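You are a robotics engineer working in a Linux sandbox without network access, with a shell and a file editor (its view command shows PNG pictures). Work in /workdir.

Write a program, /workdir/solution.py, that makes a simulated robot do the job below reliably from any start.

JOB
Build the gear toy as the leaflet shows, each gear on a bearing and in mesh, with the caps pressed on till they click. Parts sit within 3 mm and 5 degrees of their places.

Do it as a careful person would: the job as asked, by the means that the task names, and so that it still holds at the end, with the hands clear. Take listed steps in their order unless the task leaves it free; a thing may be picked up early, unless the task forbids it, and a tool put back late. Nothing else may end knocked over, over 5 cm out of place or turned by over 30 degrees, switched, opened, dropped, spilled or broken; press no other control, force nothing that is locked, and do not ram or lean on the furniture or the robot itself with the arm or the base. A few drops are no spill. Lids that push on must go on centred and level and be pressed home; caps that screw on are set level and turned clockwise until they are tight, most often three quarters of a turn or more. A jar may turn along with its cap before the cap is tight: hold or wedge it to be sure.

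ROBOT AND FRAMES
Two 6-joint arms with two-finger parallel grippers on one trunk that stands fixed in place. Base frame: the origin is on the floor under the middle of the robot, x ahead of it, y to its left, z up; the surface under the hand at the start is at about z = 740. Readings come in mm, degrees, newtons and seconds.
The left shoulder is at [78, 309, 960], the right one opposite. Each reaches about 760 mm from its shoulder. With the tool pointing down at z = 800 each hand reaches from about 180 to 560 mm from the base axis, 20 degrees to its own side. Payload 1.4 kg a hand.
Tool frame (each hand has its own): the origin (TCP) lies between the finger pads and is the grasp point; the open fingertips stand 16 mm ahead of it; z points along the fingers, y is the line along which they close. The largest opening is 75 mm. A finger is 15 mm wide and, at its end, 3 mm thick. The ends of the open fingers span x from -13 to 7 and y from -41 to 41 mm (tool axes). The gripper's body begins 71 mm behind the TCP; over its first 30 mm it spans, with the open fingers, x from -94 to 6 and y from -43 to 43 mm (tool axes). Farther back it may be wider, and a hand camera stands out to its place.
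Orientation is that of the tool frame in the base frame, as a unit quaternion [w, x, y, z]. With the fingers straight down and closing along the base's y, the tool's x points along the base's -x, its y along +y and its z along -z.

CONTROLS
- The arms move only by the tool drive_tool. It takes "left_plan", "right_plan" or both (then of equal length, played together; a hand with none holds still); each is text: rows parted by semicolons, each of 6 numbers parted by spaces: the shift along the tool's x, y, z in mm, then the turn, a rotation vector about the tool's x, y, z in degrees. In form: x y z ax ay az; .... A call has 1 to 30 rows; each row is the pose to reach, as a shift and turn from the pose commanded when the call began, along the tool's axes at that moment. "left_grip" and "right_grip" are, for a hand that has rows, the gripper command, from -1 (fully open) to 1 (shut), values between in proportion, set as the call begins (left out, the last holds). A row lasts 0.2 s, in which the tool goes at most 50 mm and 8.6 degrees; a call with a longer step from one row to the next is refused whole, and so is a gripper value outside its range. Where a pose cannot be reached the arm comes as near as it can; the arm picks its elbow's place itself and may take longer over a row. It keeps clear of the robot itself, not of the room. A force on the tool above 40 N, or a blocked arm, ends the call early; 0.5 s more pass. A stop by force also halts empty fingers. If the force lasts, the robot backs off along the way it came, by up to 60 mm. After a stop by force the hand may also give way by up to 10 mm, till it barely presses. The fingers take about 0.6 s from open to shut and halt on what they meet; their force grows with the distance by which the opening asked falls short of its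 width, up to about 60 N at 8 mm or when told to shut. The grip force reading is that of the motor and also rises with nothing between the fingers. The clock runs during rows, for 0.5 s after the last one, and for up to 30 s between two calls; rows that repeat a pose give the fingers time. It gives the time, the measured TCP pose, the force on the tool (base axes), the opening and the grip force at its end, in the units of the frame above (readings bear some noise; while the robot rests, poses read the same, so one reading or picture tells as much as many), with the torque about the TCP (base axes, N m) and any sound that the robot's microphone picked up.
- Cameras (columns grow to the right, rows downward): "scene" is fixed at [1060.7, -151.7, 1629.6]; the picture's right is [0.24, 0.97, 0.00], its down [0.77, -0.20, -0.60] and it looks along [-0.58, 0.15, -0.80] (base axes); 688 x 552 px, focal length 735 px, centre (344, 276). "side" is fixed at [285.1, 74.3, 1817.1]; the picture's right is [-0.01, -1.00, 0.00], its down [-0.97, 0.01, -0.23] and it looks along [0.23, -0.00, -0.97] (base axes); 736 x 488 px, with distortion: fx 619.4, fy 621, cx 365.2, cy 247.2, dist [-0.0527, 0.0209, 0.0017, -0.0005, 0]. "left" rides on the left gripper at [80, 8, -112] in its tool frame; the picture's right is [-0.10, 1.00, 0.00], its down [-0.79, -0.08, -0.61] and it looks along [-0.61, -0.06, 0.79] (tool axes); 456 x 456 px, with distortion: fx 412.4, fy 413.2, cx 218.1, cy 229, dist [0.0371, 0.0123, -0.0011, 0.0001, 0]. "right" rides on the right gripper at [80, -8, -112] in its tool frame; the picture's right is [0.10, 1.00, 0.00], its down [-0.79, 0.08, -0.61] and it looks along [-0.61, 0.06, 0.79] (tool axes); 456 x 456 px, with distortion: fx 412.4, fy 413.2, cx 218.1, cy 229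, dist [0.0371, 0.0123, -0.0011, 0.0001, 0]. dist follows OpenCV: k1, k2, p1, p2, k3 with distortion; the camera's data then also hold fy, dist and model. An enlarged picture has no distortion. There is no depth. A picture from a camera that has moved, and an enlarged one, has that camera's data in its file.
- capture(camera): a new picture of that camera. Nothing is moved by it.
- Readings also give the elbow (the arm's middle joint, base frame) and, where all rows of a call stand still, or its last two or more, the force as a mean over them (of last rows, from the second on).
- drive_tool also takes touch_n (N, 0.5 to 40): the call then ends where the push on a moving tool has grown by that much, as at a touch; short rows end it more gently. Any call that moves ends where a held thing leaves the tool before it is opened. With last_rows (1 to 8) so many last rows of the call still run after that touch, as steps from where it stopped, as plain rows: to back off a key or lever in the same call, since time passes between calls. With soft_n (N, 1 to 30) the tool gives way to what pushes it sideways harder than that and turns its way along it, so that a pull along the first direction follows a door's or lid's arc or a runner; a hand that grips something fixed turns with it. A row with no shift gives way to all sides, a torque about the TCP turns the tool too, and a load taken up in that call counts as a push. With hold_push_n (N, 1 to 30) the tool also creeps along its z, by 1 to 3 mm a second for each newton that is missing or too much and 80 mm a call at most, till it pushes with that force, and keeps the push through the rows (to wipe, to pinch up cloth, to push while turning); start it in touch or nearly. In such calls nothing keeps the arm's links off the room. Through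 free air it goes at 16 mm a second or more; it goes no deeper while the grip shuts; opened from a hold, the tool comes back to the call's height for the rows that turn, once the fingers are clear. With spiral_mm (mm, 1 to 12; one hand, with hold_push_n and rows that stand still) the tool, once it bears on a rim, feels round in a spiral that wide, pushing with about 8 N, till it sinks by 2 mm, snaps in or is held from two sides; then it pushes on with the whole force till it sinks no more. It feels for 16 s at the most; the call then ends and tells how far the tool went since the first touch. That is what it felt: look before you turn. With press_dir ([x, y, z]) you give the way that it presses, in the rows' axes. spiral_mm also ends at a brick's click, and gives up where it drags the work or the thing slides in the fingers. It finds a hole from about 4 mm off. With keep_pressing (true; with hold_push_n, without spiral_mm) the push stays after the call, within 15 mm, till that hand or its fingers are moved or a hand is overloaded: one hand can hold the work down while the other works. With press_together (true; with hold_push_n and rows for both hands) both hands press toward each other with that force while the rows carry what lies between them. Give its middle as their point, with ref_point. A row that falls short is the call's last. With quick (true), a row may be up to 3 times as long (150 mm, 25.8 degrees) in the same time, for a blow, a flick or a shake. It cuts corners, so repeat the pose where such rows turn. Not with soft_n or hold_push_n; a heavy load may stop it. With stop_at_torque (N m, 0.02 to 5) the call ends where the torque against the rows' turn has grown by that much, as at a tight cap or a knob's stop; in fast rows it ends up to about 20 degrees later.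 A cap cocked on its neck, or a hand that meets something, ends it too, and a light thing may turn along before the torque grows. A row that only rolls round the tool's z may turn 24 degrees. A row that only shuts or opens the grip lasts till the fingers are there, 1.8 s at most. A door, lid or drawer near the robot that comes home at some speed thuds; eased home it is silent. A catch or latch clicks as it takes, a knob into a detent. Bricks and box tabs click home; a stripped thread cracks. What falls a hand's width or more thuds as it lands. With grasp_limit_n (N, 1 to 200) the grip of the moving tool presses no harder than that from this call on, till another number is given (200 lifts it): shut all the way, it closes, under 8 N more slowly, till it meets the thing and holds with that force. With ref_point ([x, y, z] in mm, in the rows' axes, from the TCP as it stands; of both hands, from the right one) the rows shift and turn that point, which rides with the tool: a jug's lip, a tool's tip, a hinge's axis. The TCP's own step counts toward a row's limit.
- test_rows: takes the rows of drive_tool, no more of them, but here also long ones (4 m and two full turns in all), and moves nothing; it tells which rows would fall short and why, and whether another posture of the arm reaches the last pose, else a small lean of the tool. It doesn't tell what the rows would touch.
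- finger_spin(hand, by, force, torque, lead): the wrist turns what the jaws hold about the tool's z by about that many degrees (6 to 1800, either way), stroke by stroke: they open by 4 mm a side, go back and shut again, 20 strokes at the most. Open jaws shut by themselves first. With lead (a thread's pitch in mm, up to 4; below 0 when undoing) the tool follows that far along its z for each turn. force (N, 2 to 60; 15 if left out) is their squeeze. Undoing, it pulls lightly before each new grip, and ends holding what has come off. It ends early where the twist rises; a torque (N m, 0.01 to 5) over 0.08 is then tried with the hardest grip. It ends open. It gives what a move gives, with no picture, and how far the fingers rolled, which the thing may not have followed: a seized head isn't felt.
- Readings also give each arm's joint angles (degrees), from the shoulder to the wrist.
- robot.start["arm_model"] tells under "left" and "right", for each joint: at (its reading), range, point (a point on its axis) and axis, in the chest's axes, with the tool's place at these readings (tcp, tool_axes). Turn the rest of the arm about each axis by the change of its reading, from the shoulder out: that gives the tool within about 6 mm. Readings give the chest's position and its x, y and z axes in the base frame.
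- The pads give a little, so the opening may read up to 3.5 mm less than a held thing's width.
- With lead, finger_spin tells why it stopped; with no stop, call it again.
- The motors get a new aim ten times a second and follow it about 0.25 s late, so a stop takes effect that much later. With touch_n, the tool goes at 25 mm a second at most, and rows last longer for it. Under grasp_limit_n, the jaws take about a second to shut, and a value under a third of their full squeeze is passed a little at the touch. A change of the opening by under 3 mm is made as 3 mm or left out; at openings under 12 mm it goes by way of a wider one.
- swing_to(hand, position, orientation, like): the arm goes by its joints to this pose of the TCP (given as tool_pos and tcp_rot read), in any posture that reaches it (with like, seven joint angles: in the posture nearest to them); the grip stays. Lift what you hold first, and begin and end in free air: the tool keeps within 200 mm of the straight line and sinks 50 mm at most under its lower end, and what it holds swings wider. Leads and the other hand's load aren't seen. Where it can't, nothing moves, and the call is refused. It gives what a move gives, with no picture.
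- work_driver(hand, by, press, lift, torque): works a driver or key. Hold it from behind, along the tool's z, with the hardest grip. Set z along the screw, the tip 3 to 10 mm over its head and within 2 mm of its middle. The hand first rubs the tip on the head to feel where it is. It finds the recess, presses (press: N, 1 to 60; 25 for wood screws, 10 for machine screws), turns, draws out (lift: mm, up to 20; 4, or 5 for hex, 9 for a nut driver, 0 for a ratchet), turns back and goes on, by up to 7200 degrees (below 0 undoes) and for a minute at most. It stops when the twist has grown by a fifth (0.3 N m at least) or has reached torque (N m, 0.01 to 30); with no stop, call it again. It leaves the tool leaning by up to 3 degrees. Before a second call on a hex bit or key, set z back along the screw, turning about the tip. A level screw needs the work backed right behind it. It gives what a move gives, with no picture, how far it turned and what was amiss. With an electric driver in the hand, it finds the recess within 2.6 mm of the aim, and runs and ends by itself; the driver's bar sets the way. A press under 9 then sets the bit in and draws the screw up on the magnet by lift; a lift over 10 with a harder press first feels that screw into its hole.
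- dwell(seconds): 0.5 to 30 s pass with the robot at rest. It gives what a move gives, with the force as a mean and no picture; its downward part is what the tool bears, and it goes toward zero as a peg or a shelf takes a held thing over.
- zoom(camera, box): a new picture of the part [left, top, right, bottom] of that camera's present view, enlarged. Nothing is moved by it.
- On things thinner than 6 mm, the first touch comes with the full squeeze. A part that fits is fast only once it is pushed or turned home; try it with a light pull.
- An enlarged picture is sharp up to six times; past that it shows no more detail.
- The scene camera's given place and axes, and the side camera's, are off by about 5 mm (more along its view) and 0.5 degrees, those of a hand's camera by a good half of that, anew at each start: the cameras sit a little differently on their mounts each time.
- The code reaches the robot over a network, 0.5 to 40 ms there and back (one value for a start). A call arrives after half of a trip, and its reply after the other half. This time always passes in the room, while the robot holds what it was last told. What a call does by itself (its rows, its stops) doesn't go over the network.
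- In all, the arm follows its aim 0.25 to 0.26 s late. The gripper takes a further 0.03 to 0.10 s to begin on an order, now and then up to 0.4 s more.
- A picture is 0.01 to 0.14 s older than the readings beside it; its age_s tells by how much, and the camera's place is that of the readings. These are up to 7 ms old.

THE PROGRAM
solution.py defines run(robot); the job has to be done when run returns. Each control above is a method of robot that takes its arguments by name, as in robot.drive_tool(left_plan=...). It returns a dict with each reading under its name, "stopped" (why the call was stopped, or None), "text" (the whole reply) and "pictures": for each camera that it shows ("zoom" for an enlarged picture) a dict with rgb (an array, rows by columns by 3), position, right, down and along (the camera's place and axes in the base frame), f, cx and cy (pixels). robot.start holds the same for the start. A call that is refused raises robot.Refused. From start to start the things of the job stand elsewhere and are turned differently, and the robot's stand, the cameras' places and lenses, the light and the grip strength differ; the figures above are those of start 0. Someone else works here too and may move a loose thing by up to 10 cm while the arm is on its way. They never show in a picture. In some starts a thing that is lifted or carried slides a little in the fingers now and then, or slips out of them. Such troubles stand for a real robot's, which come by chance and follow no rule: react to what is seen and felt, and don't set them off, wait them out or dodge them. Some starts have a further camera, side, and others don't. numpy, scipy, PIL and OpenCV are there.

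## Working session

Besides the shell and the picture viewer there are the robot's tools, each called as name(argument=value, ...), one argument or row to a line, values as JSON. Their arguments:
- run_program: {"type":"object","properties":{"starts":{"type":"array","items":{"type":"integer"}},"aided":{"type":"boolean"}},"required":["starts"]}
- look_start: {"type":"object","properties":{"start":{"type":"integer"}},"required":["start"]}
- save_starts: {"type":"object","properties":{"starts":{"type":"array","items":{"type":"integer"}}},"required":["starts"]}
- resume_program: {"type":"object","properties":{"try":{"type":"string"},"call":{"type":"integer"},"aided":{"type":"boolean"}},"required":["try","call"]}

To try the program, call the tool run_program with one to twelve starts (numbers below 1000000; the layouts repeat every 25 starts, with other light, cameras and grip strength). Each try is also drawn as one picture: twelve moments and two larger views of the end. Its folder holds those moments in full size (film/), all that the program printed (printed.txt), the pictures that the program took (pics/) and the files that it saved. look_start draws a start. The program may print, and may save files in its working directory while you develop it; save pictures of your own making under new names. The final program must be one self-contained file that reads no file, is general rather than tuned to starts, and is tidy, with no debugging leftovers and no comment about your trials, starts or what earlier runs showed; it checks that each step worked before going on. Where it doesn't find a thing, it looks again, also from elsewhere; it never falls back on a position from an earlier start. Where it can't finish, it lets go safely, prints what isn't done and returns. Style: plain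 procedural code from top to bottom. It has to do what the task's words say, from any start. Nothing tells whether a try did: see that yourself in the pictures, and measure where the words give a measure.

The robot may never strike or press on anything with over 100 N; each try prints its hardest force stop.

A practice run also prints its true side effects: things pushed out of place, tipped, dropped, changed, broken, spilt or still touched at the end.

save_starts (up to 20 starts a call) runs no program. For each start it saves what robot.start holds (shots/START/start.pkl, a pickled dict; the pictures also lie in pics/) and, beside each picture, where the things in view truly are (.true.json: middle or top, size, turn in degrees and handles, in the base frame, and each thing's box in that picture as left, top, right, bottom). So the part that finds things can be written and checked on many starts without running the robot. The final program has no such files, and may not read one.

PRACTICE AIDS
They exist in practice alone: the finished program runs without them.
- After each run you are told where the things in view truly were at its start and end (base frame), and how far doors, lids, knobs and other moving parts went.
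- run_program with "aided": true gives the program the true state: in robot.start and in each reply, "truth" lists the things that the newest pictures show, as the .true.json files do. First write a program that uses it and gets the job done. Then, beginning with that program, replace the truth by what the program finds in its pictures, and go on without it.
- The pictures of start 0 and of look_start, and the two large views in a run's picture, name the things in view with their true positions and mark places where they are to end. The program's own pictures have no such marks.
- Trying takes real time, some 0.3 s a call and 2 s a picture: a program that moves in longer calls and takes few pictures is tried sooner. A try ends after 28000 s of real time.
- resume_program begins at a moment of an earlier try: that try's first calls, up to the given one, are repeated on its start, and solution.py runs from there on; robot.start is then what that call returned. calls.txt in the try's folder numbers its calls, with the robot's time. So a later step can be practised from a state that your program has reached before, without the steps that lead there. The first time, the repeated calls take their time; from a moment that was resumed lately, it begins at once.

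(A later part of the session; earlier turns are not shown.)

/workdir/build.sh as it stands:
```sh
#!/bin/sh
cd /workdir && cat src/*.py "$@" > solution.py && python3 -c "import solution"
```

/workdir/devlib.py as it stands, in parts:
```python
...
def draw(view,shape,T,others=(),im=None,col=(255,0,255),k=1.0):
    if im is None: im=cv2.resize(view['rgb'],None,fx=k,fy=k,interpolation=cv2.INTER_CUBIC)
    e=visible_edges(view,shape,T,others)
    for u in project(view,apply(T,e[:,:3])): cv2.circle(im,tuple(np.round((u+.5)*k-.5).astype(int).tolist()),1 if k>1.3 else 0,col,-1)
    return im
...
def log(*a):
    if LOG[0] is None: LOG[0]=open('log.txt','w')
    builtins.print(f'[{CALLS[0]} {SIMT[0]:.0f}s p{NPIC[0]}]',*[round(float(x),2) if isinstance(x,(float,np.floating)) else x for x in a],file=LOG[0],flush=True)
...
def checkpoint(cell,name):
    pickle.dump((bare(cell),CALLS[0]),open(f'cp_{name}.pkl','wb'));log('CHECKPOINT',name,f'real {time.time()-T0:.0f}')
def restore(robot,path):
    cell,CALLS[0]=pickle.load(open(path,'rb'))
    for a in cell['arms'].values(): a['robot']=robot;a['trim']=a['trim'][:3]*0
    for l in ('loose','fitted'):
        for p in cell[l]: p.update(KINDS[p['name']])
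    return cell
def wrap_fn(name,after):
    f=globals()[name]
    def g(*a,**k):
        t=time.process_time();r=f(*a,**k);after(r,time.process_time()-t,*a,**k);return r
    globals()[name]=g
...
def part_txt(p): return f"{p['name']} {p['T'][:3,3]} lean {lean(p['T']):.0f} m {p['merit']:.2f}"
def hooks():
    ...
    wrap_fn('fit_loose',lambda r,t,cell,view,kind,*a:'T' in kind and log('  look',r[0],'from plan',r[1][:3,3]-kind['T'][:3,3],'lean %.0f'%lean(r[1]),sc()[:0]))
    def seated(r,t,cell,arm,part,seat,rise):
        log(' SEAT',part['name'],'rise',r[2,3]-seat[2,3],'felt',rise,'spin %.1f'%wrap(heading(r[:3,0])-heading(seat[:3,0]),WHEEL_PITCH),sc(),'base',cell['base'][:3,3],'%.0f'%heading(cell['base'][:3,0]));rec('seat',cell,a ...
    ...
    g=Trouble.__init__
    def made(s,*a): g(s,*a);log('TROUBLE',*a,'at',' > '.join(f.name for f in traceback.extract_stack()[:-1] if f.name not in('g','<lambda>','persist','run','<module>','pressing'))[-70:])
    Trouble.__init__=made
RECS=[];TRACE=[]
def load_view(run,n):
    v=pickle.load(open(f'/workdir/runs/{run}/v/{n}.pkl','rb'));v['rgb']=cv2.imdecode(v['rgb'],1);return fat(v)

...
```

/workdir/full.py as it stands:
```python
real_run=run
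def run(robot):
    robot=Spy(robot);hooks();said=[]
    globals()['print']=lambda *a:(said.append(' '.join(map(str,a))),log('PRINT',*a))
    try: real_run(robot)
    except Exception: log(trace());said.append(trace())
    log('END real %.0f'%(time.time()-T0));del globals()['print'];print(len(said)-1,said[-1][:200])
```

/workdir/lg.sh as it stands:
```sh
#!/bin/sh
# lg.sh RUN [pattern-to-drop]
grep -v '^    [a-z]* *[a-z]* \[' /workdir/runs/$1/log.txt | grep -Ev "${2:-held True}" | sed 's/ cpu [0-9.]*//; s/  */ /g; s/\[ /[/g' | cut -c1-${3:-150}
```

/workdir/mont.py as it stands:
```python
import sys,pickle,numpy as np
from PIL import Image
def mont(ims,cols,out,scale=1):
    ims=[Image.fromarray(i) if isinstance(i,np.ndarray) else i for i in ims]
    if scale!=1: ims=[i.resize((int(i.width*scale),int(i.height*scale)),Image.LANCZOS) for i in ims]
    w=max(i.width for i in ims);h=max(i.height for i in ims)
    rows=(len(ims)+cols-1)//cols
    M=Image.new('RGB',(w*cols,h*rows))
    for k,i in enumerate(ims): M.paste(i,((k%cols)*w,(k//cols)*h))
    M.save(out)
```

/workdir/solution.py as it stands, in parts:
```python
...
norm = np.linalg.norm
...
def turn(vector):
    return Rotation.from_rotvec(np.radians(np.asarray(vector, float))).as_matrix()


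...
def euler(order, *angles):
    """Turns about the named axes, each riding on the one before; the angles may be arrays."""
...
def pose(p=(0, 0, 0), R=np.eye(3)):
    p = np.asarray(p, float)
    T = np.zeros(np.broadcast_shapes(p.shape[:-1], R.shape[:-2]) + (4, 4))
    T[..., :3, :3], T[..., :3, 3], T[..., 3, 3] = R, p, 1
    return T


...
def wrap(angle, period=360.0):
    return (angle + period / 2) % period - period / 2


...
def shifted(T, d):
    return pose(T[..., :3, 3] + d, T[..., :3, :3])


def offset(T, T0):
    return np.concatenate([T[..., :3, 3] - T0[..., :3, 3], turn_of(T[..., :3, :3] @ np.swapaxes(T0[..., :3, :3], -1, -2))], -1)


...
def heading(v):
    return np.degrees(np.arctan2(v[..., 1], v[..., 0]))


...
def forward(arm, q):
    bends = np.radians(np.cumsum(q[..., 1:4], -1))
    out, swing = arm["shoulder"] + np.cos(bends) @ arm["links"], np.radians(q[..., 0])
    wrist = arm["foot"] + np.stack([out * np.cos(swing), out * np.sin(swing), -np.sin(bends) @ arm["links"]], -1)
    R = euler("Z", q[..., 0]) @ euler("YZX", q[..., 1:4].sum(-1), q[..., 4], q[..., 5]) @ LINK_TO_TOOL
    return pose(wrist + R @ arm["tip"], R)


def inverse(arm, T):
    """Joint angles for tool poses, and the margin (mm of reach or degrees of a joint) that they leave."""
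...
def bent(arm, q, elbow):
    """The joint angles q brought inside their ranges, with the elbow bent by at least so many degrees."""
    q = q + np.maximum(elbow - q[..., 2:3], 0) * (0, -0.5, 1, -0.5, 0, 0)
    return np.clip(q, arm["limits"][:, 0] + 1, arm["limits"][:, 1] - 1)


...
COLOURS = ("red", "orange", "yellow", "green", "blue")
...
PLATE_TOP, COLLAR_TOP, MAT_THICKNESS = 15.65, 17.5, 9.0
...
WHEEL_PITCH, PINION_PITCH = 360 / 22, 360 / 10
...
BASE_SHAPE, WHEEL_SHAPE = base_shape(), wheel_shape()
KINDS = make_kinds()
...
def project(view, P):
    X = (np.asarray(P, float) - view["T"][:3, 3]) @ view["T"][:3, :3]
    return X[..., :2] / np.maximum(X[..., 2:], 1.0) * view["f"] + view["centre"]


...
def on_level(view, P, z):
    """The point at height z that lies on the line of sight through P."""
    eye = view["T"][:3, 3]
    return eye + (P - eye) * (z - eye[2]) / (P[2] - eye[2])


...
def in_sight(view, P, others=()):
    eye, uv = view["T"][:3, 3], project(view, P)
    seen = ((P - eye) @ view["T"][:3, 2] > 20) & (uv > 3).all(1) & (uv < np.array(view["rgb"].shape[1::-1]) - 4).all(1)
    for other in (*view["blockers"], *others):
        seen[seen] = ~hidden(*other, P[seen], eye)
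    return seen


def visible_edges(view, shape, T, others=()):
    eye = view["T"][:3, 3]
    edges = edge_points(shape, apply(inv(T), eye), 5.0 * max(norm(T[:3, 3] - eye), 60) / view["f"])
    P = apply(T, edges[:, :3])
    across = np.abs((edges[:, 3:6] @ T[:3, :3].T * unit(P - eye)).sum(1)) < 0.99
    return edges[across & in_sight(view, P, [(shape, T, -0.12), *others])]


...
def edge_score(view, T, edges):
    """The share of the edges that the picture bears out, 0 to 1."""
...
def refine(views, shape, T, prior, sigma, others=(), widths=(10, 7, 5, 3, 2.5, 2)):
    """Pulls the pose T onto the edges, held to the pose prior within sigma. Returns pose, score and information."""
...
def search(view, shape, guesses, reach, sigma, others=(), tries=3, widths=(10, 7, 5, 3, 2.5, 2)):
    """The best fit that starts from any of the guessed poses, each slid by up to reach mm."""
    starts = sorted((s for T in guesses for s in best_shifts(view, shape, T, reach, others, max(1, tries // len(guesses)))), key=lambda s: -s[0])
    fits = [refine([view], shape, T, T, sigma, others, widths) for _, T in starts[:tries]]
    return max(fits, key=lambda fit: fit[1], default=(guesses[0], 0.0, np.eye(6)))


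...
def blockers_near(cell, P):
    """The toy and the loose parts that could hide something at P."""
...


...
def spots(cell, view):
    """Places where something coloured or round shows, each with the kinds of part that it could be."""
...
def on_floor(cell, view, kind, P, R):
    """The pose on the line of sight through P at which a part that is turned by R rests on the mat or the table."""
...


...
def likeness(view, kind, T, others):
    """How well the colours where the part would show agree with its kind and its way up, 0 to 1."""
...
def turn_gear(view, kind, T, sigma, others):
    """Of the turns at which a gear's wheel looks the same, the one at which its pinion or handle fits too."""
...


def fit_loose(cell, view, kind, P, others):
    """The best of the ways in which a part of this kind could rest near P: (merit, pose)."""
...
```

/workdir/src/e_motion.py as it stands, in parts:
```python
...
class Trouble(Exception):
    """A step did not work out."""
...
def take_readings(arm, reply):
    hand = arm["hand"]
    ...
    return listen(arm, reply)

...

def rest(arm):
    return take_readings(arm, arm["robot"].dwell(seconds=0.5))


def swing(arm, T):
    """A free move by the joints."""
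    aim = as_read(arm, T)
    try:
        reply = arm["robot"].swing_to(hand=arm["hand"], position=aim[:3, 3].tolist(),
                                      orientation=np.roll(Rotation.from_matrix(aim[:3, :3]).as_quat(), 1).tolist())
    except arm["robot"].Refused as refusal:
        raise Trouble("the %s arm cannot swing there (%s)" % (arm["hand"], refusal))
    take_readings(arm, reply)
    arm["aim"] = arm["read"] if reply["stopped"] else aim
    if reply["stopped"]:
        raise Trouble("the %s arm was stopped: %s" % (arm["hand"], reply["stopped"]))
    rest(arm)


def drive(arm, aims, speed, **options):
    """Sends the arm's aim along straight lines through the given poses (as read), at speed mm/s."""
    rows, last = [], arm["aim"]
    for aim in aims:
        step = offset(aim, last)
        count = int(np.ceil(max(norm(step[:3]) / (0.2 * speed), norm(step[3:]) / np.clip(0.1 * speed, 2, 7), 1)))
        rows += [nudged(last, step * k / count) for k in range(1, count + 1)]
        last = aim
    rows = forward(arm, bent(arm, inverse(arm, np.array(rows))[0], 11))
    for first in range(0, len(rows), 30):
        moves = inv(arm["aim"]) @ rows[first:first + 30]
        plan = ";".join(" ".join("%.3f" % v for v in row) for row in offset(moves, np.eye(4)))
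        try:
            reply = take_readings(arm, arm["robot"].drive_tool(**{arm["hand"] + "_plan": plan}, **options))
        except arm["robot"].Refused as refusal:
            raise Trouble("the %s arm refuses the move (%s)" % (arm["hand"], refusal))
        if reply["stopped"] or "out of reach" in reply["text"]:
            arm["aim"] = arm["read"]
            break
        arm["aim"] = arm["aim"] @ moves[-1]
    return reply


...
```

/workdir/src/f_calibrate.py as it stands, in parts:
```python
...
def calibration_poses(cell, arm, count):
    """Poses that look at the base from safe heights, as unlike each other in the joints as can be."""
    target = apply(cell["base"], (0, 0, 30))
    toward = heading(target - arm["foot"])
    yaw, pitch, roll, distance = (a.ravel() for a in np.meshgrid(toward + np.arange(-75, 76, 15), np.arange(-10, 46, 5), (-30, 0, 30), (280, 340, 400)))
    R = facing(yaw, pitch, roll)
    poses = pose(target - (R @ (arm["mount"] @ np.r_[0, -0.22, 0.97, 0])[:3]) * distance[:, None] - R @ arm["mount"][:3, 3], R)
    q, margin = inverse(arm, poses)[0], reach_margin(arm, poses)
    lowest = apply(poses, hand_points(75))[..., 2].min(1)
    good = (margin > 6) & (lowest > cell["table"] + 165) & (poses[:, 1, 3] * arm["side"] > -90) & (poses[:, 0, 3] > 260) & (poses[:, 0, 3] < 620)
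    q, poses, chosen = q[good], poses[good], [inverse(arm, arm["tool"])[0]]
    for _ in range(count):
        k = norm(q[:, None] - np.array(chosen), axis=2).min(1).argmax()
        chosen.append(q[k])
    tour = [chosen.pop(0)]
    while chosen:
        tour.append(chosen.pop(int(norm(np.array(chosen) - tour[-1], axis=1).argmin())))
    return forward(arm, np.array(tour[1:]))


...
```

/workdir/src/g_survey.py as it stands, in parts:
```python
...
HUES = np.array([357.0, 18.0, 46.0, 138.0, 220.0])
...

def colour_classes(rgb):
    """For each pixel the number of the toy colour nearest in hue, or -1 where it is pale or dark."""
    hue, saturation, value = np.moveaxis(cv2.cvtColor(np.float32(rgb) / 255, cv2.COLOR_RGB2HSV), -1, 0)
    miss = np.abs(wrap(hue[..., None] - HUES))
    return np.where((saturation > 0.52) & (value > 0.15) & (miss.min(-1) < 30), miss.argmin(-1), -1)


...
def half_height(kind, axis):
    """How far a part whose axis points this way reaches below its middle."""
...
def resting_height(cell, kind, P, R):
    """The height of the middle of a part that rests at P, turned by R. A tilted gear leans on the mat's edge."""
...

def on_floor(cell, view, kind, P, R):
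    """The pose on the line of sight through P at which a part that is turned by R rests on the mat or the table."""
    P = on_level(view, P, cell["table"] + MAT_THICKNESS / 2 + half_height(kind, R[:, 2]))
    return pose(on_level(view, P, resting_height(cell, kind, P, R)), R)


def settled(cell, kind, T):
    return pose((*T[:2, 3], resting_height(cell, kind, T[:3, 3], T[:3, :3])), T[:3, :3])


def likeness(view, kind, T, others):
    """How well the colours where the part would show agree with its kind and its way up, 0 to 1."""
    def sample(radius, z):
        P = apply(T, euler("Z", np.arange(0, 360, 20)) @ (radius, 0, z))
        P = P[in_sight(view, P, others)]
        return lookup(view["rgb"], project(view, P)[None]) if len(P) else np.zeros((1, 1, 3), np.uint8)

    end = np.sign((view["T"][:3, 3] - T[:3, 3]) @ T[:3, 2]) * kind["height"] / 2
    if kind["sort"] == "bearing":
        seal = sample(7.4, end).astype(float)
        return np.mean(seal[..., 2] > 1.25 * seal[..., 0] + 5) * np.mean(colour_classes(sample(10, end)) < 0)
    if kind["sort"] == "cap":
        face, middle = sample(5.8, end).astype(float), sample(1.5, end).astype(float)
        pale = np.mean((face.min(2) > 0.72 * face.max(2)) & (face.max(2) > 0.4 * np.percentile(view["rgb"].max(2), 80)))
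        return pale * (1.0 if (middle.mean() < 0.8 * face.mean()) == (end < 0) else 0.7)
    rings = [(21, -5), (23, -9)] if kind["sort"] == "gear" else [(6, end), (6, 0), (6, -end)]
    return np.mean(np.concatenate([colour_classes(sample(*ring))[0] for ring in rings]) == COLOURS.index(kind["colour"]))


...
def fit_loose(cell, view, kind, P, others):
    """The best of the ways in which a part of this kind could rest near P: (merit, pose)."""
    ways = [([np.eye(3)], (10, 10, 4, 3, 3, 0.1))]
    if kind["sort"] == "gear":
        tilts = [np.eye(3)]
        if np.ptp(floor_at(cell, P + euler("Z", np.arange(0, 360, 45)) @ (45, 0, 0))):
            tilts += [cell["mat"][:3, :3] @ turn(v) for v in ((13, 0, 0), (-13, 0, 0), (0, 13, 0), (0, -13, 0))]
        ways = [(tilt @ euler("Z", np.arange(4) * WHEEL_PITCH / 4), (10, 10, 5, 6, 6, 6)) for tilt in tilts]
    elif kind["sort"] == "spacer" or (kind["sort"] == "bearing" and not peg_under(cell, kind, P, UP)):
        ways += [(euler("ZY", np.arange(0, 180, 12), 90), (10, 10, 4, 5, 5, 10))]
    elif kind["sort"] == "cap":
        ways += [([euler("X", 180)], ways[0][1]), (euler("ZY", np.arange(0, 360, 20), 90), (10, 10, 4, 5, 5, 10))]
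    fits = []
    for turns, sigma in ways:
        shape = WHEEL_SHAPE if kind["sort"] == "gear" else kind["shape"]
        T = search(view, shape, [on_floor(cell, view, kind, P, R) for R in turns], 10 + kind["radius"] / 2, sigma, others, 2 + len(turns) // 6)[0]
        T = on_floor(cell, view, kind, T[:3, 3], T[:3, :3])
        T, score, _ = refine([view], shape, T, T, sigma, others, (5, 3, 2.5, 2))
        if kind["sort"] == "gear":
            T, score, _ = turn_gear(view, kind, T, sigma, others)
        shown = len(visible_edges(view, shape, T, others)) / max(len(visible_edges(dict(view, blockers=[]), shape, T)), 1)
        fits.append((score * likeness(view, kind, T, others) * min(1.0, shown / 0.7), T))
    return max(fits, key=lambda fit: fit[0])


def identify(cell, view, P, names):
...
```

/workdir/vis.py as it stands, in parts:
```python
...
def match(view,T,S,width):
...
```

```bash
cd /workdir
python3 - <<'E'
s=open('src/e_motion.py').read()
old=s[s.index('def drive('):s.index('    for first in range(0, len(rows), 30):')]
new='''def drive(arm, aims, speed, **options):
    """Sends the arm's aim along straight lines through the given poses (as read), at speed mm/s.

    It goes slower where the elbow is nearly straight, since quick bending there throws the readings off."""
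    rows, last = [], arm["aim"]
    for aim in aims:
        steps = offset(aim, last) * np.linspace(0, 1, 401)[:, None]
        q = bent(arm, inverse(arm, pose(last[:3, 3] + steps[:, :3], turn(steps[:, 3:]) @ last[:3, :3]))[0], 11)
        pace = max(norm(steps[1, :3]) / (0.2 * speed), norm(steps[1, 3:]) / np.clip(0.1 * speed, 2, 7), 1e-6)
        clock = np.cumsum(np.maximum(np.abs(np.diff(550 / q[:, 2])), pace))
        rows += list(q[1:][np.searchsorted(clock, np.linspace(0, clock[-1], int(np.ceil(clock[-1])) + 1)[1:])])
        last = aim
    rows = forward(arm, np.array(rows))
'''
s=s.replace(old,new)
s=s.replace('''        raise Trouble("the %s arm was stopped: %s" % (arm["hand"], reply["stopped"]))
    rest(arm)''','''        raise Trouble("the %s arm was stopped: %s" % (arm["hand"], reply["stopped"]))
    rest(arm, 1.5)''')
s=s.replace('''def rest(arm):
    return take_readings(arm, arm["robot"].dwell(seconds=0.5))''','''def rest(arm, seconds=0.5):
    return take_readings(arm, arm["robot"].dwell(seconds=seconds))''')
open('src/e_motion.py','w').write(s)
s=open('src/f_calibrate.py').read()
s=s.replace('good = (margin > 6) &','good = (margin > 16) &')
open('src/f_calibrate.py','w').write(s)
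E
./build.sh devlib.py full.py; sed -n 1,60p bundle2.py; cat recs.py | head -30
cat > t1.py <<'E'
from solution import *
from mont import mont
ims=[]
for r,n,cp,name in (('028_start8',189,12,'green gear'),('028_start5',179,11,'yellow gear')):
    cell=restore(None,f'runs/{r}/cp_{cp}.pkl');part=[p for p in cell['loose'] if p['name']==name][0];v=load_view(r,n)
    sigma=(10,10,5,6,6,6)
    T,s,_=search(v,WHEEL_SHAPE,[part['T']@pose(R=euler('Z',a)) for a in np.arange(4)*WHEEL_PITCH/4],25,sigma)
    print(s,T[:3,3]-part['T'][:3,3]);T,s,_=turn_gear(v,part,T,sigma,());print(s,T[:3,3]-part['T'][:3,3],likeness(v,part,T,()))
    im=draw(v,part['shape'],T,k=2.6);c=(project(v,T[:3,3])*2.6).astype(int);ims.append(np.ascontiguousarray(im[c[1]-330:c[1]+330,c[0]-380:c[0]+380]))
mont(ims,2,'m1.png')
E
python3 t1.py
```

```text
from recs import *
from multiprocessing import Pool
import solution as S
P0=dict(a=108.5,b=48.3,cr=13.5,ch=1.2,zt=16.,zb=5.,chb=0.0,doty=-39.64,dotr=5.22,tip=2.58,ar=3.84,cham=2.18,top=54.1,col=8.2,colz=17.1,
 sr=7.87,sd=.46,sr2=7.31,sb=4.07,sbd=.68,sh=0.,
 br=11.,bz=3.03,b1=8.91,b1z=3.56,b2=5.94,b2z=3.14,b3=4.06,b3z=3.0)
def plate(a,b,r): return np.array([(sx*(a-r)+r*np.cos(t),sy*(b-r)+r*np.sin(t)) for k,(sx,sy) in enumerate([(1,1),(-1,1),(-1,-1),(1,-1)]) for t in np.radians(90*k+np.linspace(0,90,4))])
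def shapes(p,fitted,name):
    s=dict(rings=[],tubes=[],lines=[],solids=[])
    for i in range(5):
        x,y,top=(i-2)*35.507,(10.25 if i%2 else -10.25),p['top']+11*i
        s['rings']+=[(x,p['doty'],p['dotr'],p['zt']+.1,1.5),(x,y,p['tip'],top,1.5),(x,y,p['ar'],top-p['cham'],1),(x,y,p['col'],p['colz'],.5)]
        s['tubes']+=[(x,y,p['ar'],p['colz'],top-p['cham'],1)];s['solids']+=[(x,y,p['ar'],16,top-p['cham']),(x,y,p['tip'],16,top)]
    pts=[]
    for d,z,w in((p['ch'],p['zt'],.4),(0,p['zt']-p['ch'],.4),(0,p['zb'],1)):
        o=plate(p['a']-d,p['b']-d,p['cr']-d);s['lines']+=[((*u,z),(*v,z),w) for u,v in zip(o,np.roll(o,1,0))];pts+=[(*u,z) for u in o]
    s['hulls']=[hull(pts)]
    def own(name):
        k=KINDS[name]
        if k['sort']=='spacer':
            h=k['height']/2+p['sh']
            return dict(rings=[(0,0,r,sd*(h-d),w) for sd in(-1,1) for r,d,w in((p['sr'],p['sd'],1),(p['sr2'],0,.4),(p['sb'],p['sbd'],1))],tubes=[(0,0,p['sr'],p['sd']-h,h-p['sd'],1.5)],solids=[(0,0,p['sr'],.7-h,h-.7)])
        return dict(rings=[(0,0,r,sd*z,w) for sd in(-1,1) for r,z,w in((p['br'],p['bz'],1),(p['b1'],p['b1z'],1),(p['b2'],p['b2z'],1),(p['b3'],p['b3z'],.7))],tubes=[(0,0,p['br'],-p['bz'],p['bz'],1.5)],solids=[(0,0,p['br'],-3,3)])
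    for f in fitted:
        if f['sort']=='bearing' and f['axle']==0: s['solids'].append((*f['seat'][:2,3],12,16,30));continue
        for key,items in own(f['name']).items():
            for x,y,r,*rest in items:
                hs=1 if key=='rings' else 2
                s[key].append((*f['seat'][:2,3],r,*np.add(rest[:hs],f['seat'][2,3]+p['colz']-17.1),*rest[hs:]))
    return s,own(name)
KEYS=list(P0)
def lin(args):
    r,p,width=args
    name,axle=STEPS[r['k']];sh=shapes(p,r['fitted'],name);dsh=[shapes(dict(p,**{k:p[k]+1e-4}),r['fitted'],name) for k in KEYS]
    n=len(KEYS);H=np.zeros((12+n,12+n));g=np.zeros(12+n);cost=[]
    for vi,v in enumerate(r['views']):
        for w,(T,oth) in enumerate(((r['B'],[(dict(solids=KINDS[name]['bulk']),r['T'],1.)]),(r['T'],[(sh[0],r['B'],0.)]))):
            if w and not vi: continue
            eye=v['T'][:3,3];sp=5.*max(norm(T[:3,3]-eye),60)/v['f'];e=edge_points(sh[w],apply(inv(T),eye),sp);P=apply(T,e[:,:3])
            m=(np.abs((e[:,3:6]@T[:3,:3].T*unit(P-eye)).sum(1))<.99)&in_sight(v,P,[(sh[w],T,-.12),*oth])
            if m.sum()<8: continue
            miss,wt,sl=match_edges(v,T,e[m],width);J=np.zeros((m.sum(),12+n));J[:,6*w:6*w+6]=sl
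            for j,d in enumerate(dsh):
                e2=edge_points(d[w],apply(inv(T),eye),sp)
                if e2.shape==e.shape: J[:,12+j]=((e2[m,:3]-e[m,:3])@T[:3,:3].T/1e-4*sl[:,:3]).sum(1)
            wt=wt/(1+(miss/(width/3))**2)**2*(1 if vi==0 else .5);H+=J.T@(J*wt[:,None]);g+=J.T@(wt*miss);cost.append(edge_score(v,T,e[m]))
    H[:12,:12]+=np.eye(12)*.02
    if r['on']:
        B,T=r['B'],r['T'];ax=np.array([(axle-2)*35.507,10.25 if axle%2 else -10.25,0]);d=T[:3,3]-apply(B,ax)
        rows=[(0,0.,300 if KINDS[name]['sort']=='bearing' else 20),(1,0.,300 if KINDS[name]['sort']=='bearing' else 20)]
        if r['seated']: rows.append((2,p['colz']+KINDS[name]['height']/2+11*axle*(name=='bearing'),100))
        for a,goal,wt in rows:
            u=B[:3,a];J=np.zeros(12+n);J[6:9]=u;J[:3]=-u;J[3:6]=-np.radians(np.cross(T[:3,3]-B[:3,3],u))
            if a==2: J[12+KEYS.index('colz')]=-1
            H+=wt*np.outer(J,J);g+=wt*J*(goal-d@u)
    return H,g,np.mean(cost)
def work(a): return lin((RECS[a[0]]|a[1],a[2],a[3]))
if __name__=='__main__':
    RECS=parse('017_start0',0)+parse('018_start0',2)+parse('021_start0',4)+parse('022_start0',4)
    B0=pose((444,-9,747.5),restore(None,'/workdir/runs/018_start0/cp_3.pkl')['base'][:3,:3]);keep=[]
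# records of views near the toy, parsed from the logs
import re
from solution import *
def nums(s): return np.array([float(x) for x in re.findall(r'-?\d+\.?\d*',s)])
def parse(run,first):
    out=[];k=first;cell=dict(fitted=[])
    def fitted(k):
        c=dict(fitted=[])
        for name,axle in STEPS[:k]: c['fitted'].append(dict(KINDS[name],seat=seat_of(c,name,axle),axle=axle))
        return c['fitted']
    for l in open(f'/workdir/runs/{run}/log.txt'):
        m=re.match(r'\[\d+ \d+s p(\d+)\]\s+(\w+) (.*)',l)
        if not m: continue
        n,w,rest=int(m[1]),m[2],m[3]
        if w=='held' and rest.startswith('True'):
            v=nums(rest);G=pose(v[:3],turn_between(UP,unit(v[3:6])))
        if w=='sight': out.append(dict(run=run,n=(n-1,n),k=k,G=G,miss=nums(rest)[:3]))
        if w=='SEAT': out.append(dict(run=run,n=(n-1,n),k=k,G=None,miss=np.zeros(3)));k+=1
    for r in out: r['fitted']=fitted(r['k'])
    return out
0.7117216487269816 [ 5.3  0.5 -1.7]
0.7483393348346167 [ 5.6  0.4 -1.9] 0.3333333333333333
0.0 [0. 0. 0.]
0.0 [0. 0. 0.] 0.0
```

View /workdir/m1.png

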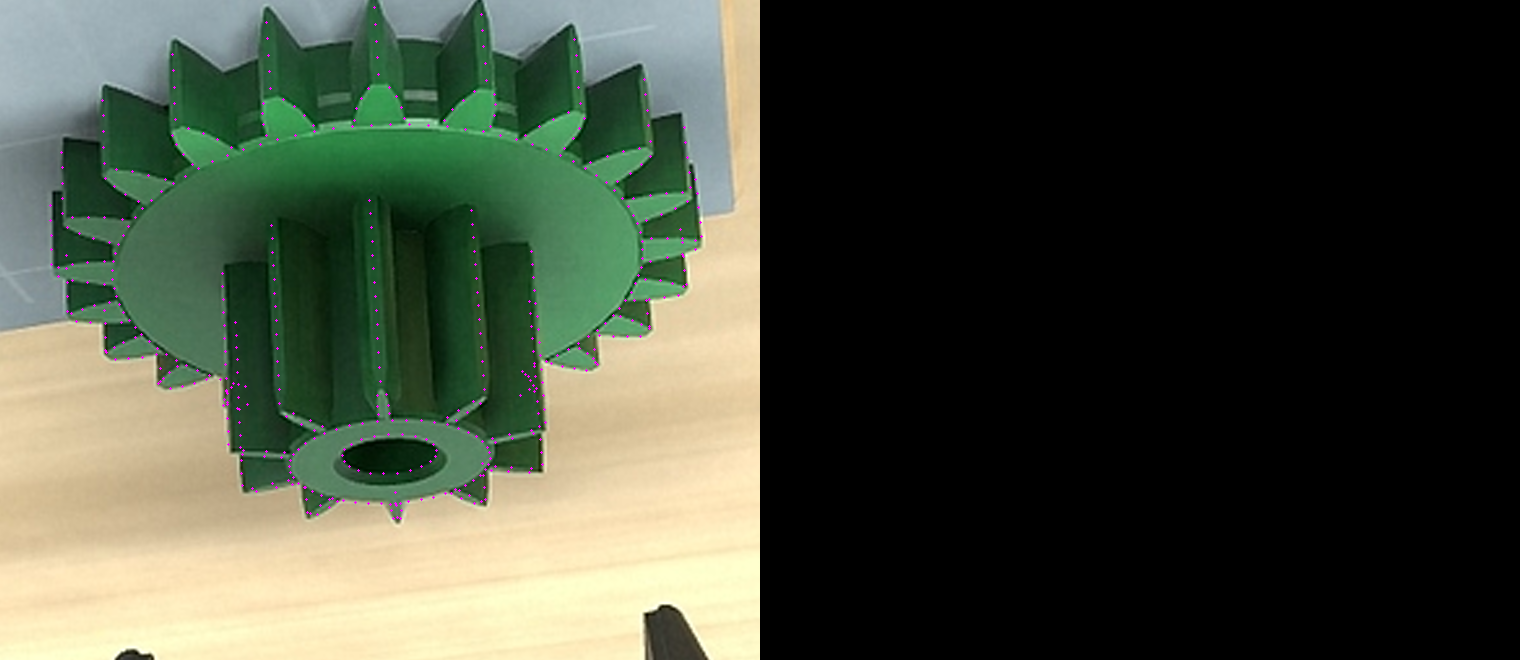

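```bash
cd /workdir && cat > t1.py <<'E'
from solution import *
from mont import mont
ims=[]
cell=restore(None,'runs/028_start0/cp_1.pkl');part=[p for p in cell['loose'] if p['name']=='yellow spacer'][0];v=load_view('028_start0',67)
P=part['T'][:3,3];print(v['T'][:3,3],P);oth=blockers_near(cell,P)
sigma=(10,10,4,3,3,.1)
T,s,_=search(v,part['shape'],[on_floor(cell,v,part,P,np.eye(3))],14,sigma,oth,2);print(s,T[:3,3]-P,likeness(v,part,T,oth),on_floor(cell,v,part,T[:3,3],np.eye(3))[:3,3]-P)
cell=restore(None,'runs/028_start1/cp_1.pkl')
print(cell['mat'][:3,3],heading(cell['mat'][:3,0]))
import pickle
for n in range(21,75):
    v=load_view('028_start1',n)
    if v['f']<430:
        P=np.array([642-3,-289+5,748.]);
        if in_sight(v,P[None])[0]:
            sp=[(np.round(Q[:2]),nm) for Q,nm in spots(cell,v) if norm((Q-P)[:2])<40];print(n,v['T'][:3,3],sp)
E
python3 t1.py; ./lg.sh 028_start1 xxx | grep -n "green spacer'" | head -8;  ./lg.sh 028_start4 xxx | grep "yellow spacer" | head -8
```

```text
[555.5 -87.2 809.4] [677.5  -9.1 759.5]
0.6304839467144325 [3.1 3.2 0.6] 0.8703703703703703 [27.6 19.1 -9.1]
[536.  102.  749.1] 0.5
21 [ 229.6 -426.6 1092.9] []
29 [ 227.2 -257.1 1093.9] [(array([ 618., -284.]), ['green spacer'])]
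53 [ 137.5 -172.9 1092.8] [(array([ 620., -277.]), ['green spacer'])]
58 [ 135.5 -342.2 1094.9] []
60 [ 301.5 -507.6 1086.2] []
64 [ 307.1 -341.7 1093.8] []
2:[72 73s p22] identify [607.9 -289.4 758.1] ['green spacer'] -> green spacer [610.2 -292.6 748.3] lean 89 m 0.28
3:[73 73s p23] identify [514.2 -567.7 758.1] ['green spacer'] -> green spacer [516.5 -569.1 750.1] lean 98 m 0.18
10:[82 77s p31] identify [617.3 -282.8 758.1] ['green spacer'] -> green spacer [627.7 -283.6 748. ] lean 90 m 0.14
26:[114 104s p54] identify [621.6 -276.3 758.1] ['green spacer'] -> green spacer [641.5 -282.1 748.3] lean 91 m 0.19
30:[120 107s p59] identify [606. -286. 758.1] ['green spacer'] -> green spacer [620.8 -286.3 748.7] lean 87 m 0.20
34:[128 113s p65] identify [564.9 -516.9 758.1] ['green spacer'] -> green spacer [570.6 -525.1 748.5] lean 92 m 0.21
35:[129 113s p66] identify [590.2 -517.9 758.1] ['green spacer'] -> green spacer [593.5 -520.7 757. ] lean 3 m 0.12
36:[130 113s p67] identify [617.8 -285. 758.1] ['green spacer'] -> green spacer [629.5 -287.3 748.2] lean 89 m 0.24
[74 68s p24] identify [691. -258.7 757.4] ['yellow spacer'] -> yellow spacer [707.8 -248.9 750.6] lean 1 m 0.17
[84 73s p33] identify [696.9 -245.6 757.4] ['yellow spacer'] -> yellow spacer [709.7 -243.5 747.7] lean 88 m 0.46
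[86 73s p35] identify [389.5 -361. 757.4] ['yellow spacer'] -> yellow spacer [403.1 -359.8 757.2] lean 85 m 0.02
[88 73s p37] identify [389.5 -396.4 757.4] ['yellow spacer'] -> yellow spacer [403.1 -408.2 757.3] lean 85 m 0.05
[232 216s p80] PLAN yellow spacer [709.7 -243.5 747.7] lean 88 m 0.46 right [703.3 -243.5 758.2] yaw 0 pitch 40 goal (90,)
[243 232s p82] picked True yellow spacer [713.8 -244.7 747.8] lean 87 m 0.46 w 14.6 G [2.9 -0.2 10.8]
[250 242s p83] identify [320.3 0.3 747.1] ['yellow spacer'] -> yellow spacer [319.6 2.8 747.4] lean 89 m 0.85
[250 242s p83] PLAN yellow spacer [319.6 2.8 747.4] lean 89 m 0.85 left [319.6 10.2 757.4] yaw -90 pitch 48 goal (0, 180)
```

```bash
cd /workdir && python3 - <<'E'
from solution import *
from mont import mont
L=[('028_start1',21),('028_start1',22),('028_start1',31),('028_start1',54),('028_start4',24),('028_start4',33),('028_start4',81),('028_start1',67)]
ims=[]
for r,n in L:
    im=cv2.resize(load_view(r,n)['rgb'],(330,330),interpolation=cv2.INTER_AREA);cv2.putText(im,f'{r[-1]}:{n}',(4,16),0,.6,(255,0,255),2);ims.append(im)
mont(ims,4,'m1.png')
E
```

```text
(no output)
```

View /workdir/m1.png

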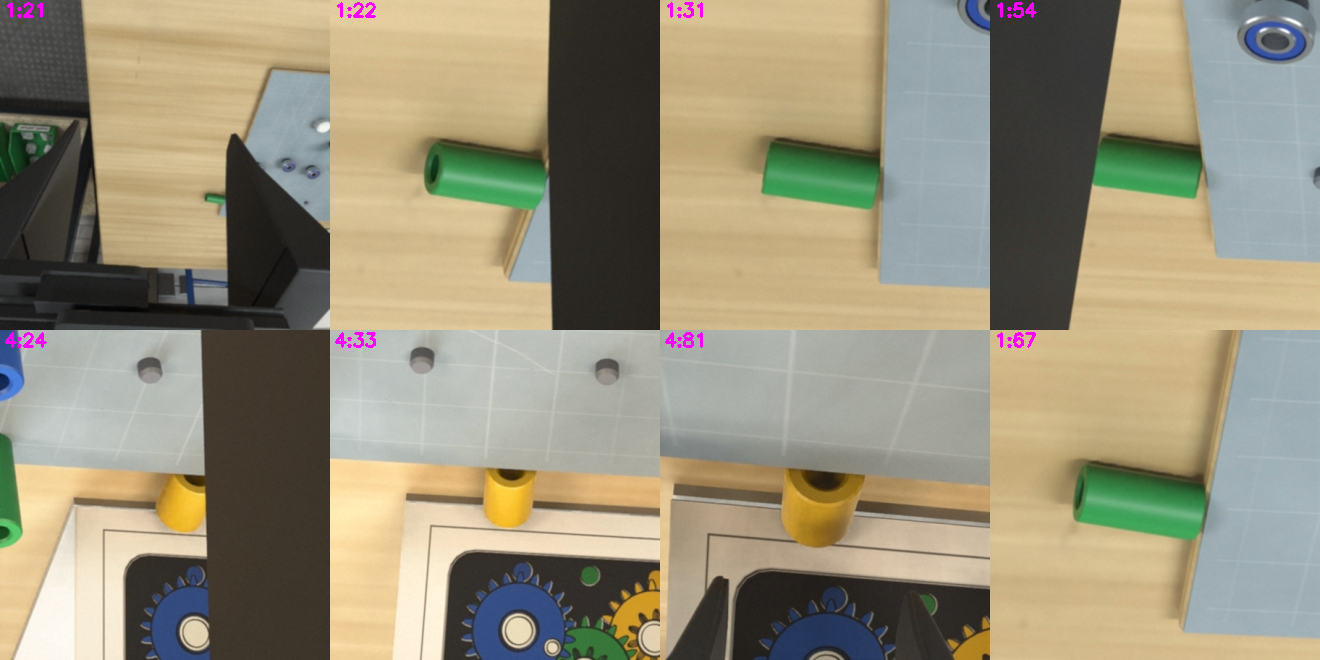

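```bash
cd /workdir && cat > t1.py <<'E'
from solution import *
from mont import mont
ims=[]
cell=restore(None,'runs/028_start1/cp_1.pkl');k=KINDS['green spacer']
for n,P in ((22,(607.9,-289.4,758.1)),(31,(617.3,-282.8,758.1)),(67,(617.8,-285,758.1))):
    v=load_view('028_start1',n);P=np.array(P)
    m,T=fit_loose(cell,v,k,P,[]);e=visible_edges(v,k['shape'],T)
    print(n,inverse(cell['arms']['right'],v['read'])[0],v['T'][:3,3],m,edge_score(v,T,e),likeness(v,k,T,[]),T[:3,3],v['f'],v['rgb'].shape)
    T2,s,_=refine([v],k['shape'],T,T,(30,30,30,5,5,10),widths=(16,12,10,7,5,3,2.5,2));print(T2[:3,3],s)
    im=draw(v,k['shape'],T,k=2.5);im=draw(v,k['shape'],T2,im=im,k=2.5,col=(255,0,0));c=(project(v,T[:3,3])*2.5).astype(int);ims.append(np.ascontiguousarray(im[c[1]-170:c[1]+170,c[0]-270:c[0]+270]))
mont(ims,3,'m1.png')
E
python3 t1.py; python3 - <<'E'
import json,glob
for s in (0,1,2,4,7):
    d=json.load(open(sorted(glob.glob(f'/workdir/shots/{s}/pics/*scene*.true.json'))[0]));d=d if isinstance(d,list) else d.get('things',d)
    print(s,[{k:v for k,v in t.items() if k not in('box','name','yaw','centre')} for t in d if 'spacer' in t['name']][2])
E
```

```text
22 [-22.4 -83.6  80.4  85.1   0.2 -22. ] [ 229.6 -426.7 1093. ] 0.2799841141903415 0.724664808273979 0.38636363636363635 [ 610.1 -292.7  758.9] 2481.0 (456, 456, 3)
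[ 608.5 -293.1  760.3] 0.7287951764924097
31 [ 10.2 -88.6  85.7  84.7  -2.7  10.9] [ 227.2 -257.  1094. ] 0.15600942946210133 0.5985586244786363 0.25925925925925924 [ 626.8 -283.6  752.1] 2478.3 (456, 456, 3)
[ 611.9 -282.6  764.5] 0.6785607199864292
67 [ -5.2 -71.2  65.   88.   -1.   -4.6] [ 307.  -341.6 1093.9] 0.2442050376988647 0.5494612643696549 0.4444444444444444 [ 629.2 -287.4  748.8] 2478.3 (456, 456, 3)
[ 629.  -287.4  749.1] 0.5514533525171654
0 {'size': [16.0, 16.0, 33.0], 'tilt': 0, 'foot_top_z': [749.0, 782.0]}
1 {'size': [16.0, 16.0, 33.0], 'tilt': 90, 'foot_top_z': [738.0, 758.0]}
2 {'size': [16.0, 16.0, 33.0], 'tilt': 0, 'foot_top_z': [749.0, 782.0]}
4 {'size': [16.0, 16.0, 33.0], 'tilt': 0, 'foot_top_z': [749.0, 782.0]}
7 {'size': [16.0, 16.0, 33.0], 'tilt': 0, 'foot_top_z': [749.0, 782.0]}
```

View /workdir/m1.png

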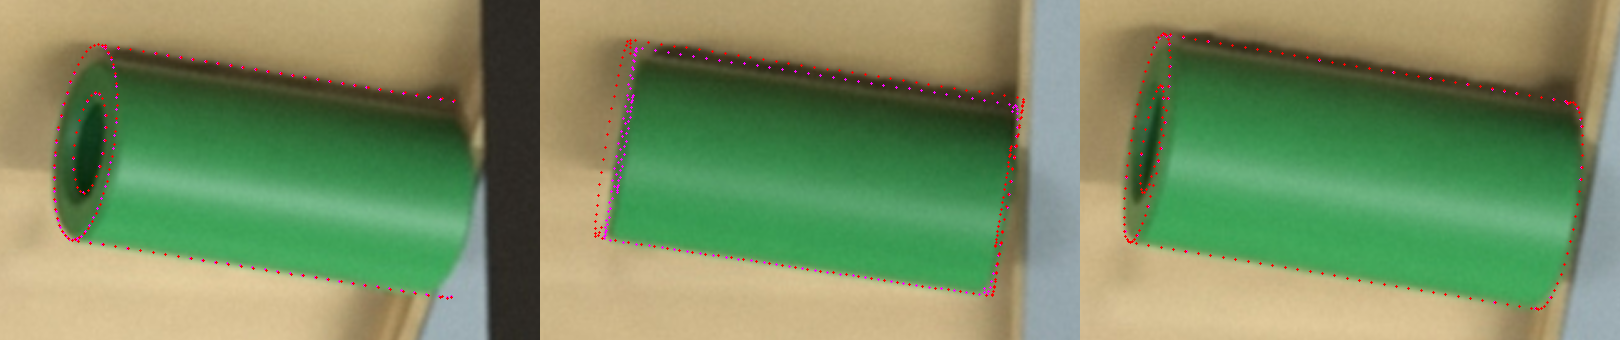

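```bash
cd /workdir && python3 - <<'E'
s=open('src/g_survey.py').read()
s=s.replace('''def colour_classes(rgb):
    """For each pixel the number of the toy colour nearest in hue, or -1 where it is pale or dark."""
    hue, saturation, value = np.moveaxis(cv2.cvtColor(np.float32(rgb) / 255, cv2.COLOR_RGB2HSV), -1, 0)
    miss = np.abs(wrap(hue[..., None] - HUES))
    return np.where((saturation > 0.52) & (value > 0.15) & (miss.min(-1) < 30), miss.argmin(-1), -1)
''','''def colour_classes(rgb, least=(0.5, 0.52, 0.52, 0.4, 0.5)):
    """For each pixel the number of the toy colour nearest in hue, or -1 where it is dark or has less than the least saturation."""
    hue, saturation, value = np.moveaxis(cv2.cvtColor(np.float32(rgb) / 255, cv2.COLOR_RGB2HSV), -1, 0)
    miss = np.abs(wrap(hue[..., None] - HUES))
    nearest = miss.argmin(-1)
    return np.where((saturation > np.take(least, nearest)) & (value > 0.15) & (miss.min(-1) < 30), nearest, -1)
''')
old=s[s.index('def on_floor('):s.index('def settled(')]
new='''def grounded(cell, view, kind, T):
    """T moved along the line of sight toward where the part would rest. In near or flat views its size tells more than that."""
    P, R, line = T[:3, 3], T[:3, :3], T[:3, 3] - view["T"][:3, 3]
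    below = on_level(view, P, cell["table"] + MAT_THICKNESS / 2 + half_height(kind, R[:, 2]))
    trust = (line[2] * norm(line) / 50000) ** 2
    share = trust / (1 + trust)
    return shifted(T, share * (on_level(view, P, resting_height(cell, kind, P + share * (below - P), R)) - P))


'''
s=s.replace(old,new)
s=s.replace('''    return np.mean(np.concatenate([colour_classes(sample(*ring))[0] for ring in rings]) == COLOURS.index(kind["colour"]))''',
'''    least = (0.2, 0.3, 0.3, 0.2, 0.3) if kind["sort"] == "gear" else (0.3, 0.5, 0.5, 0.25, 0.4)
    classes = np.concatenate([colour_classes(sample(*ring), least)[0] for ring in rings])
    return min(np.mean(classes == COLOURS.index(kind["colour"])) / 0.75, 1.0)''')
old=s[s.index('        T = search(view, shape, [on_floor'):s.index('    return max(fits, key=lambda fit: fit[0])')]
new='''        guesses = [grounded(cell, view, kind, pose(P, R)) for R in turns]
        T = grounded(cell, view, kind, search(view, shape, guesses, 10 + kind["radius"] / 2, sigma, others, 2 + len(turns) // 6)[0])
        T, score, _ = refine([view], shape, T, T, sigma, others, (5, 3, 2.5, 2))
        if kind["sort"] == "gear":
            T, score, _ = turn_gear(view, kind, T, sigma, others)
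        shown = len(visible_edges(view, shape, T, others)) / max(len(visible_edges(dict(view, blockers=[]), shape, T)), 1)
        merit, T = score * likeness(view, kind, T, others) * min(1.0, shown / 0.7), grounded(cell, view, kind, T)
        fits.append((merit / (1 + ((T - settled(cell, kind, T))[2, 3] / 11) ** 4), T))
'''
s=s.replace(old,new)
open('src/g_survey.py','w').write(s)

s=open('devlib.py').read()
s=s.replace("    def seated(","""    def recfit(r,t,cell,view,kind,P,others):
        FITS.append(dict(n=view['n'],name=kind['name'],look='T' in kind,P=P,merit=r[0],T=r[1],cell=small(cell)));pickle.dump(FITS[-1],open('fits.pkl','ab'))
    wrap_fn('fit_loose',recfit)
    pm=plan_move
    def planning(cell,part,seat):
        try: return pm(cell,part,seat)
        except Trouble: checkpoint(cell,'reach');raise
    globals()['plan_move']=planning
    wrap_fn('base_place',lambda r,t,cell:os.path.exists('cp_0.pkl') or checkpoint(cell,'0'))
    def seated(""")
s=s.replace("RECS=[];TRACE=[]","""RECS=[];TRACE=[];FITS=[]
def small(cell):
    return dict({k:cell[k] for k in('base','mat','table','pegs')},**{l:[{k:p[k] for k in('name','T','seat','merit') if k in p} for p in cell[l]] for l in('loose','fitted')})
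def load_fits(run):
    f=open(f'/workdir/runs/{run}/fits.pkl','rb');out=[]
    try:
        while 1: out.append(pickle.load(f))
    except EOFError: pass
    for r in out:
        for l in('loose','fitted'):
            for p in r['cell'][l]: p.update(KINDS[p['name']])
    return out""")
s=s.replace("if f.name not in('g','<lambda>','persist','run','<module>','pressing'))","if f.name not in('g','<lambda>','persist','run','<module>','pressing','planning','_run_module_as_main','_run_code'))")
open('devlib.py','w').write(s)
E
./build.sh devlib.py full.py
cat > t_id.py <<'E'
# re-run identify on the logged survey calls
import re,sys
from solution import *
from multiprocessing import Pool
def job(run):
    out=[];cp='runs/%s/cp_1.pkl'%run
    if not os.path.exists(cp): return out
    cell=restore(None,cp);cell['fitted']=[];cell['loose']=[];cell['pegs']=None;cell['base']=pose((0,0,0))
    for l in open(f'runs/{run}/log.txt'):
        if 'BASE' in l: break
        m=re.match(r"\[\d+ \d+s p(\d+)\]\s+identify \[(.*?)\] (\[.*?\]) -> (.*) \[(.*?)\] lean (\d+) m (\S+)",l)
        if m:
            p=identify(cell,load_view(run,int(m[1])),np.array(m[2].split(),float),eval(m[3]));old=float(m[7]);d=p['T'][:3,3]-np.array(m[5].split(),float)
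            if (p['merit']>.3 or old>.3) and (abs(p['merit']-old)>.12 or norm(d)>5 or p['name']!=m[4] or p['merit']<.55): out.append(f"{run[-1]}:{m[1]} {m[4]} {old} -> {part_txt(p)} d {d}")
    return out
with Pool(2) as P:
    for o in P.map(job,sys.argv[1:]): print('\n'.join(o))
E
python3 t_id.py 027_start2 028_start0 028_start1 028_start4 028_start5 028_start8 | sed 's/  */ /g'
```

```text
2:22 blue spacer 0.89 -> blue spacer [ 496.2 -351.1 771.4] lean 2 m 0.89 d [-5.3 -1.5 0.1]
2:30 green spacer 0.93 -> green spacer [ 639.4 -243.2 765.8] lean 1 m 0.93 d [-7.7 -0.3 0. ]
2:31 orange spacer 0.99 -> orange spacer [ 608.6 -183.7 754.7] lean 0 m 0.98 d [-7.2 -1.4 -0. ]
2:39 yellow spacer 0.98 -> yellow spacer [631.8 0.8 760.2] lean 0 m 0.97 d [-5.1 -1.1 -0. ]
0:22 blue spacer 0.98 -> blue spacer [ 669. -296. 770.8] lean 3 m 0.97 d [-13.2 -4. 0.1]
0:23 green spacer 0.97 -> green spacer [ 493. -334.2 765.1] lean 2 m 0.96 d [-5.1 -1.8 0. ]
0:24 green spacer 0.12 -> green spacer [ 527.9 -596.7 748.2] lean 87 m 0.31 d [ 1.6 -1.1 0.6]
0:39 red gear 0.5 -> red gear [559.5 156.6 761.9] lean 1 m 0.50 d [0.9 0.7 0. ]
0:40 yellow spacer 0.98 -> yellow spacer [669.9 -10.4 759.5] lean 1 m 0.94 d [-7.6 -1.3 0. ]
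0:41 orange spacer 0.99 -> orange spacer [629.4 40.8 754. ] lean 1 m 0.97 d [-9.2 -2.9 -0. ]
0:46 blue spacer 0.32 -> blue spacer [417. 270.9 770.6] lean 2 m 0.41 d [-0.6 -0.5 0. ]
0:49 blue gear 0.63 -> blue gear [405.6 292.8 761.7] lean 1 m 0.76 d [1. 0.2 0.1]
1:22 green spacer 0.28 -> green spacer [ 621.2 -288.7 748.3] lean 89 m 0.57 d [11. 3.9 0. ]
1:24 cap 0.76 -> cap [ 448.3 -181.2 756.3] lean 1 m 0.74 d [-3.3 -3.7 0. ]
1:25 cap 0.31 -> cap [ 510.7 -586.7 747.2] lean 1 m 0.31 d [-2. 1.2 -0. ]
1:26 bearing 0.84 -> bearing [ 523.5 -200. 760.8] lean 1 m 0.82 d [-6.9 -5.4 -0. ]
1:27 bearing 0.83 -> bearing [ 533.8 -156.5 760.8] lean 1 m 0.81 d [-7.9 -6.9 -0. ]
1:31 green spacer 0.14 -> green spacer [ 631.2 -283.9 748. ] lean 90 m 0.34 d [ 3.5 -0.3 0. ]
1:35 yellow spacer 0.98 -> yellow spacer [622.4 -24.3 760.1] lean 0 m 0.94 d [-6.6 -1.1 0. ]
1:38 cap 0.26 -> cap [344.1 -46.2 749.3] lean 89 m 0.42 d [-0.8 0.6 2. ]
1:43 orange spacer 0.98 -> orange spacer [657.6 103.9 754.6] lean 0 m 0.97 d [-7.3 -0.3 -0.1]
1:44 cap 0.43 -> cap [347.3 -44.6 749.2] lean 91 m 0.41 d [-0.6 0.6 -0. ]
1:54 green spacer 0.19 -> green spacer [ 633.3 -280.5 748.2] lean 89 m 0.31 d [-8.2 1.6 -0.1]
1:56 cap 0.36 -> cap [342. -46.8 749.2] lean 91 m 0.33 d [-0.3 -0.1 -0. ]
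1:57 cap 0.42 -> cap [386.5 60.9 758.2] lean 89 m 0.43 d [-5.1 -4.4 -0.1]
1:59 green spacer 0.2 -> green spacer [ 621.9 -286.1 748.7] lean 87 m 0.43 d [1.1 0.2 0. ]
1:61 cap 0.34 -> cap [ 551.1 -636.7 747.7] lean 4 m 0.33 d [-1.4 0.7 0. ]
1:67 green spacer 0.24 -> green spacer [ 629.7 -287.3 748.2] lean 89 m 0.50 d [0.2 0. 0. ]
4:22 blue spacer 0.93 -> blue spacer [ 597. -335.3 770.7] lean 2 m 0.93 d [-11. -2.7 -0. ]
4:23 green spacer 0.81 -> green spacer [ 680.8 -318.1 765. ] lean 1 m 0.95 d [-13.1 -3.2 0. ]
4:33 yellow spacer 0.46 -> yellow spacer [ 704.7 -243.6 747.7] lean 88 m 0.54 d [-5. -0.1 -0. ]
4:34 orange spacer 0.98 -> orange spacer [ 669.9 -152.5 754. ] lean 0 m 0.98 d [-9.9 -2.4 -0. ]
4:48 green gear 0.45 -> green gear [699.5 300.1 760.7] lean 18 m 0.60 d [-1.9 -0.3 0. ]
4:50 green gear 0.3 -> green gear [696.3 302.8 760.8] lean 18 m 0.62 d [12. -2. -0.2]
5:22 blue spacer 0.98 -> blue spacer [ 665.1 -336.2 769.2] lean 2 m 0.97 d [-9.2 -2. 0.1]
5:23 green spacer 0.97 -> green spacer [ 579.1 -321. 763.6] lean 1 m 0.97 d [-5.7 -1.8 0. ]
5:24 yellow spacer 0.98 -> yellow spacer [ 646.7 -304.2 758. ] lean 1 m 0.97 d [-6.3 -1.9 0. ]
5:35 orange spacer 0.98 -> orange spacer [ 595.8 -272.2 752.5] lean 0 m 0.97 d [-6.5 0.2 -0. ]
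8:22 blue spacer 0.72 -> blue spacer [ 615.3 -385.2 761.4] lean 2 m 0.91 d [-9.1 -1. -0. ]
8:23 green spacer 0.93 -> green spacer [ 662.1 -280.8 764.8] lean 1 m 0.96 d [-11.7 -4.1 0. ]
8:28 bearing 0.88 -> bearing [ 540.5 -172.5 759.8] lean 1 m 0.86 d [-5.5 -4.6 -0.1]
8:33 yellow spacer 0.98 -> yellow spacer [ 609.3 -204.2 759.3] lean 1 m 0.97 d [-6.6 -1. -0. ]
8:34 orange spacer 0.98 -> orange spacer [ 663.5 -195.5 753.8] lean 1 m 0.97 d [-7.4 -1.1 -0. ]
```

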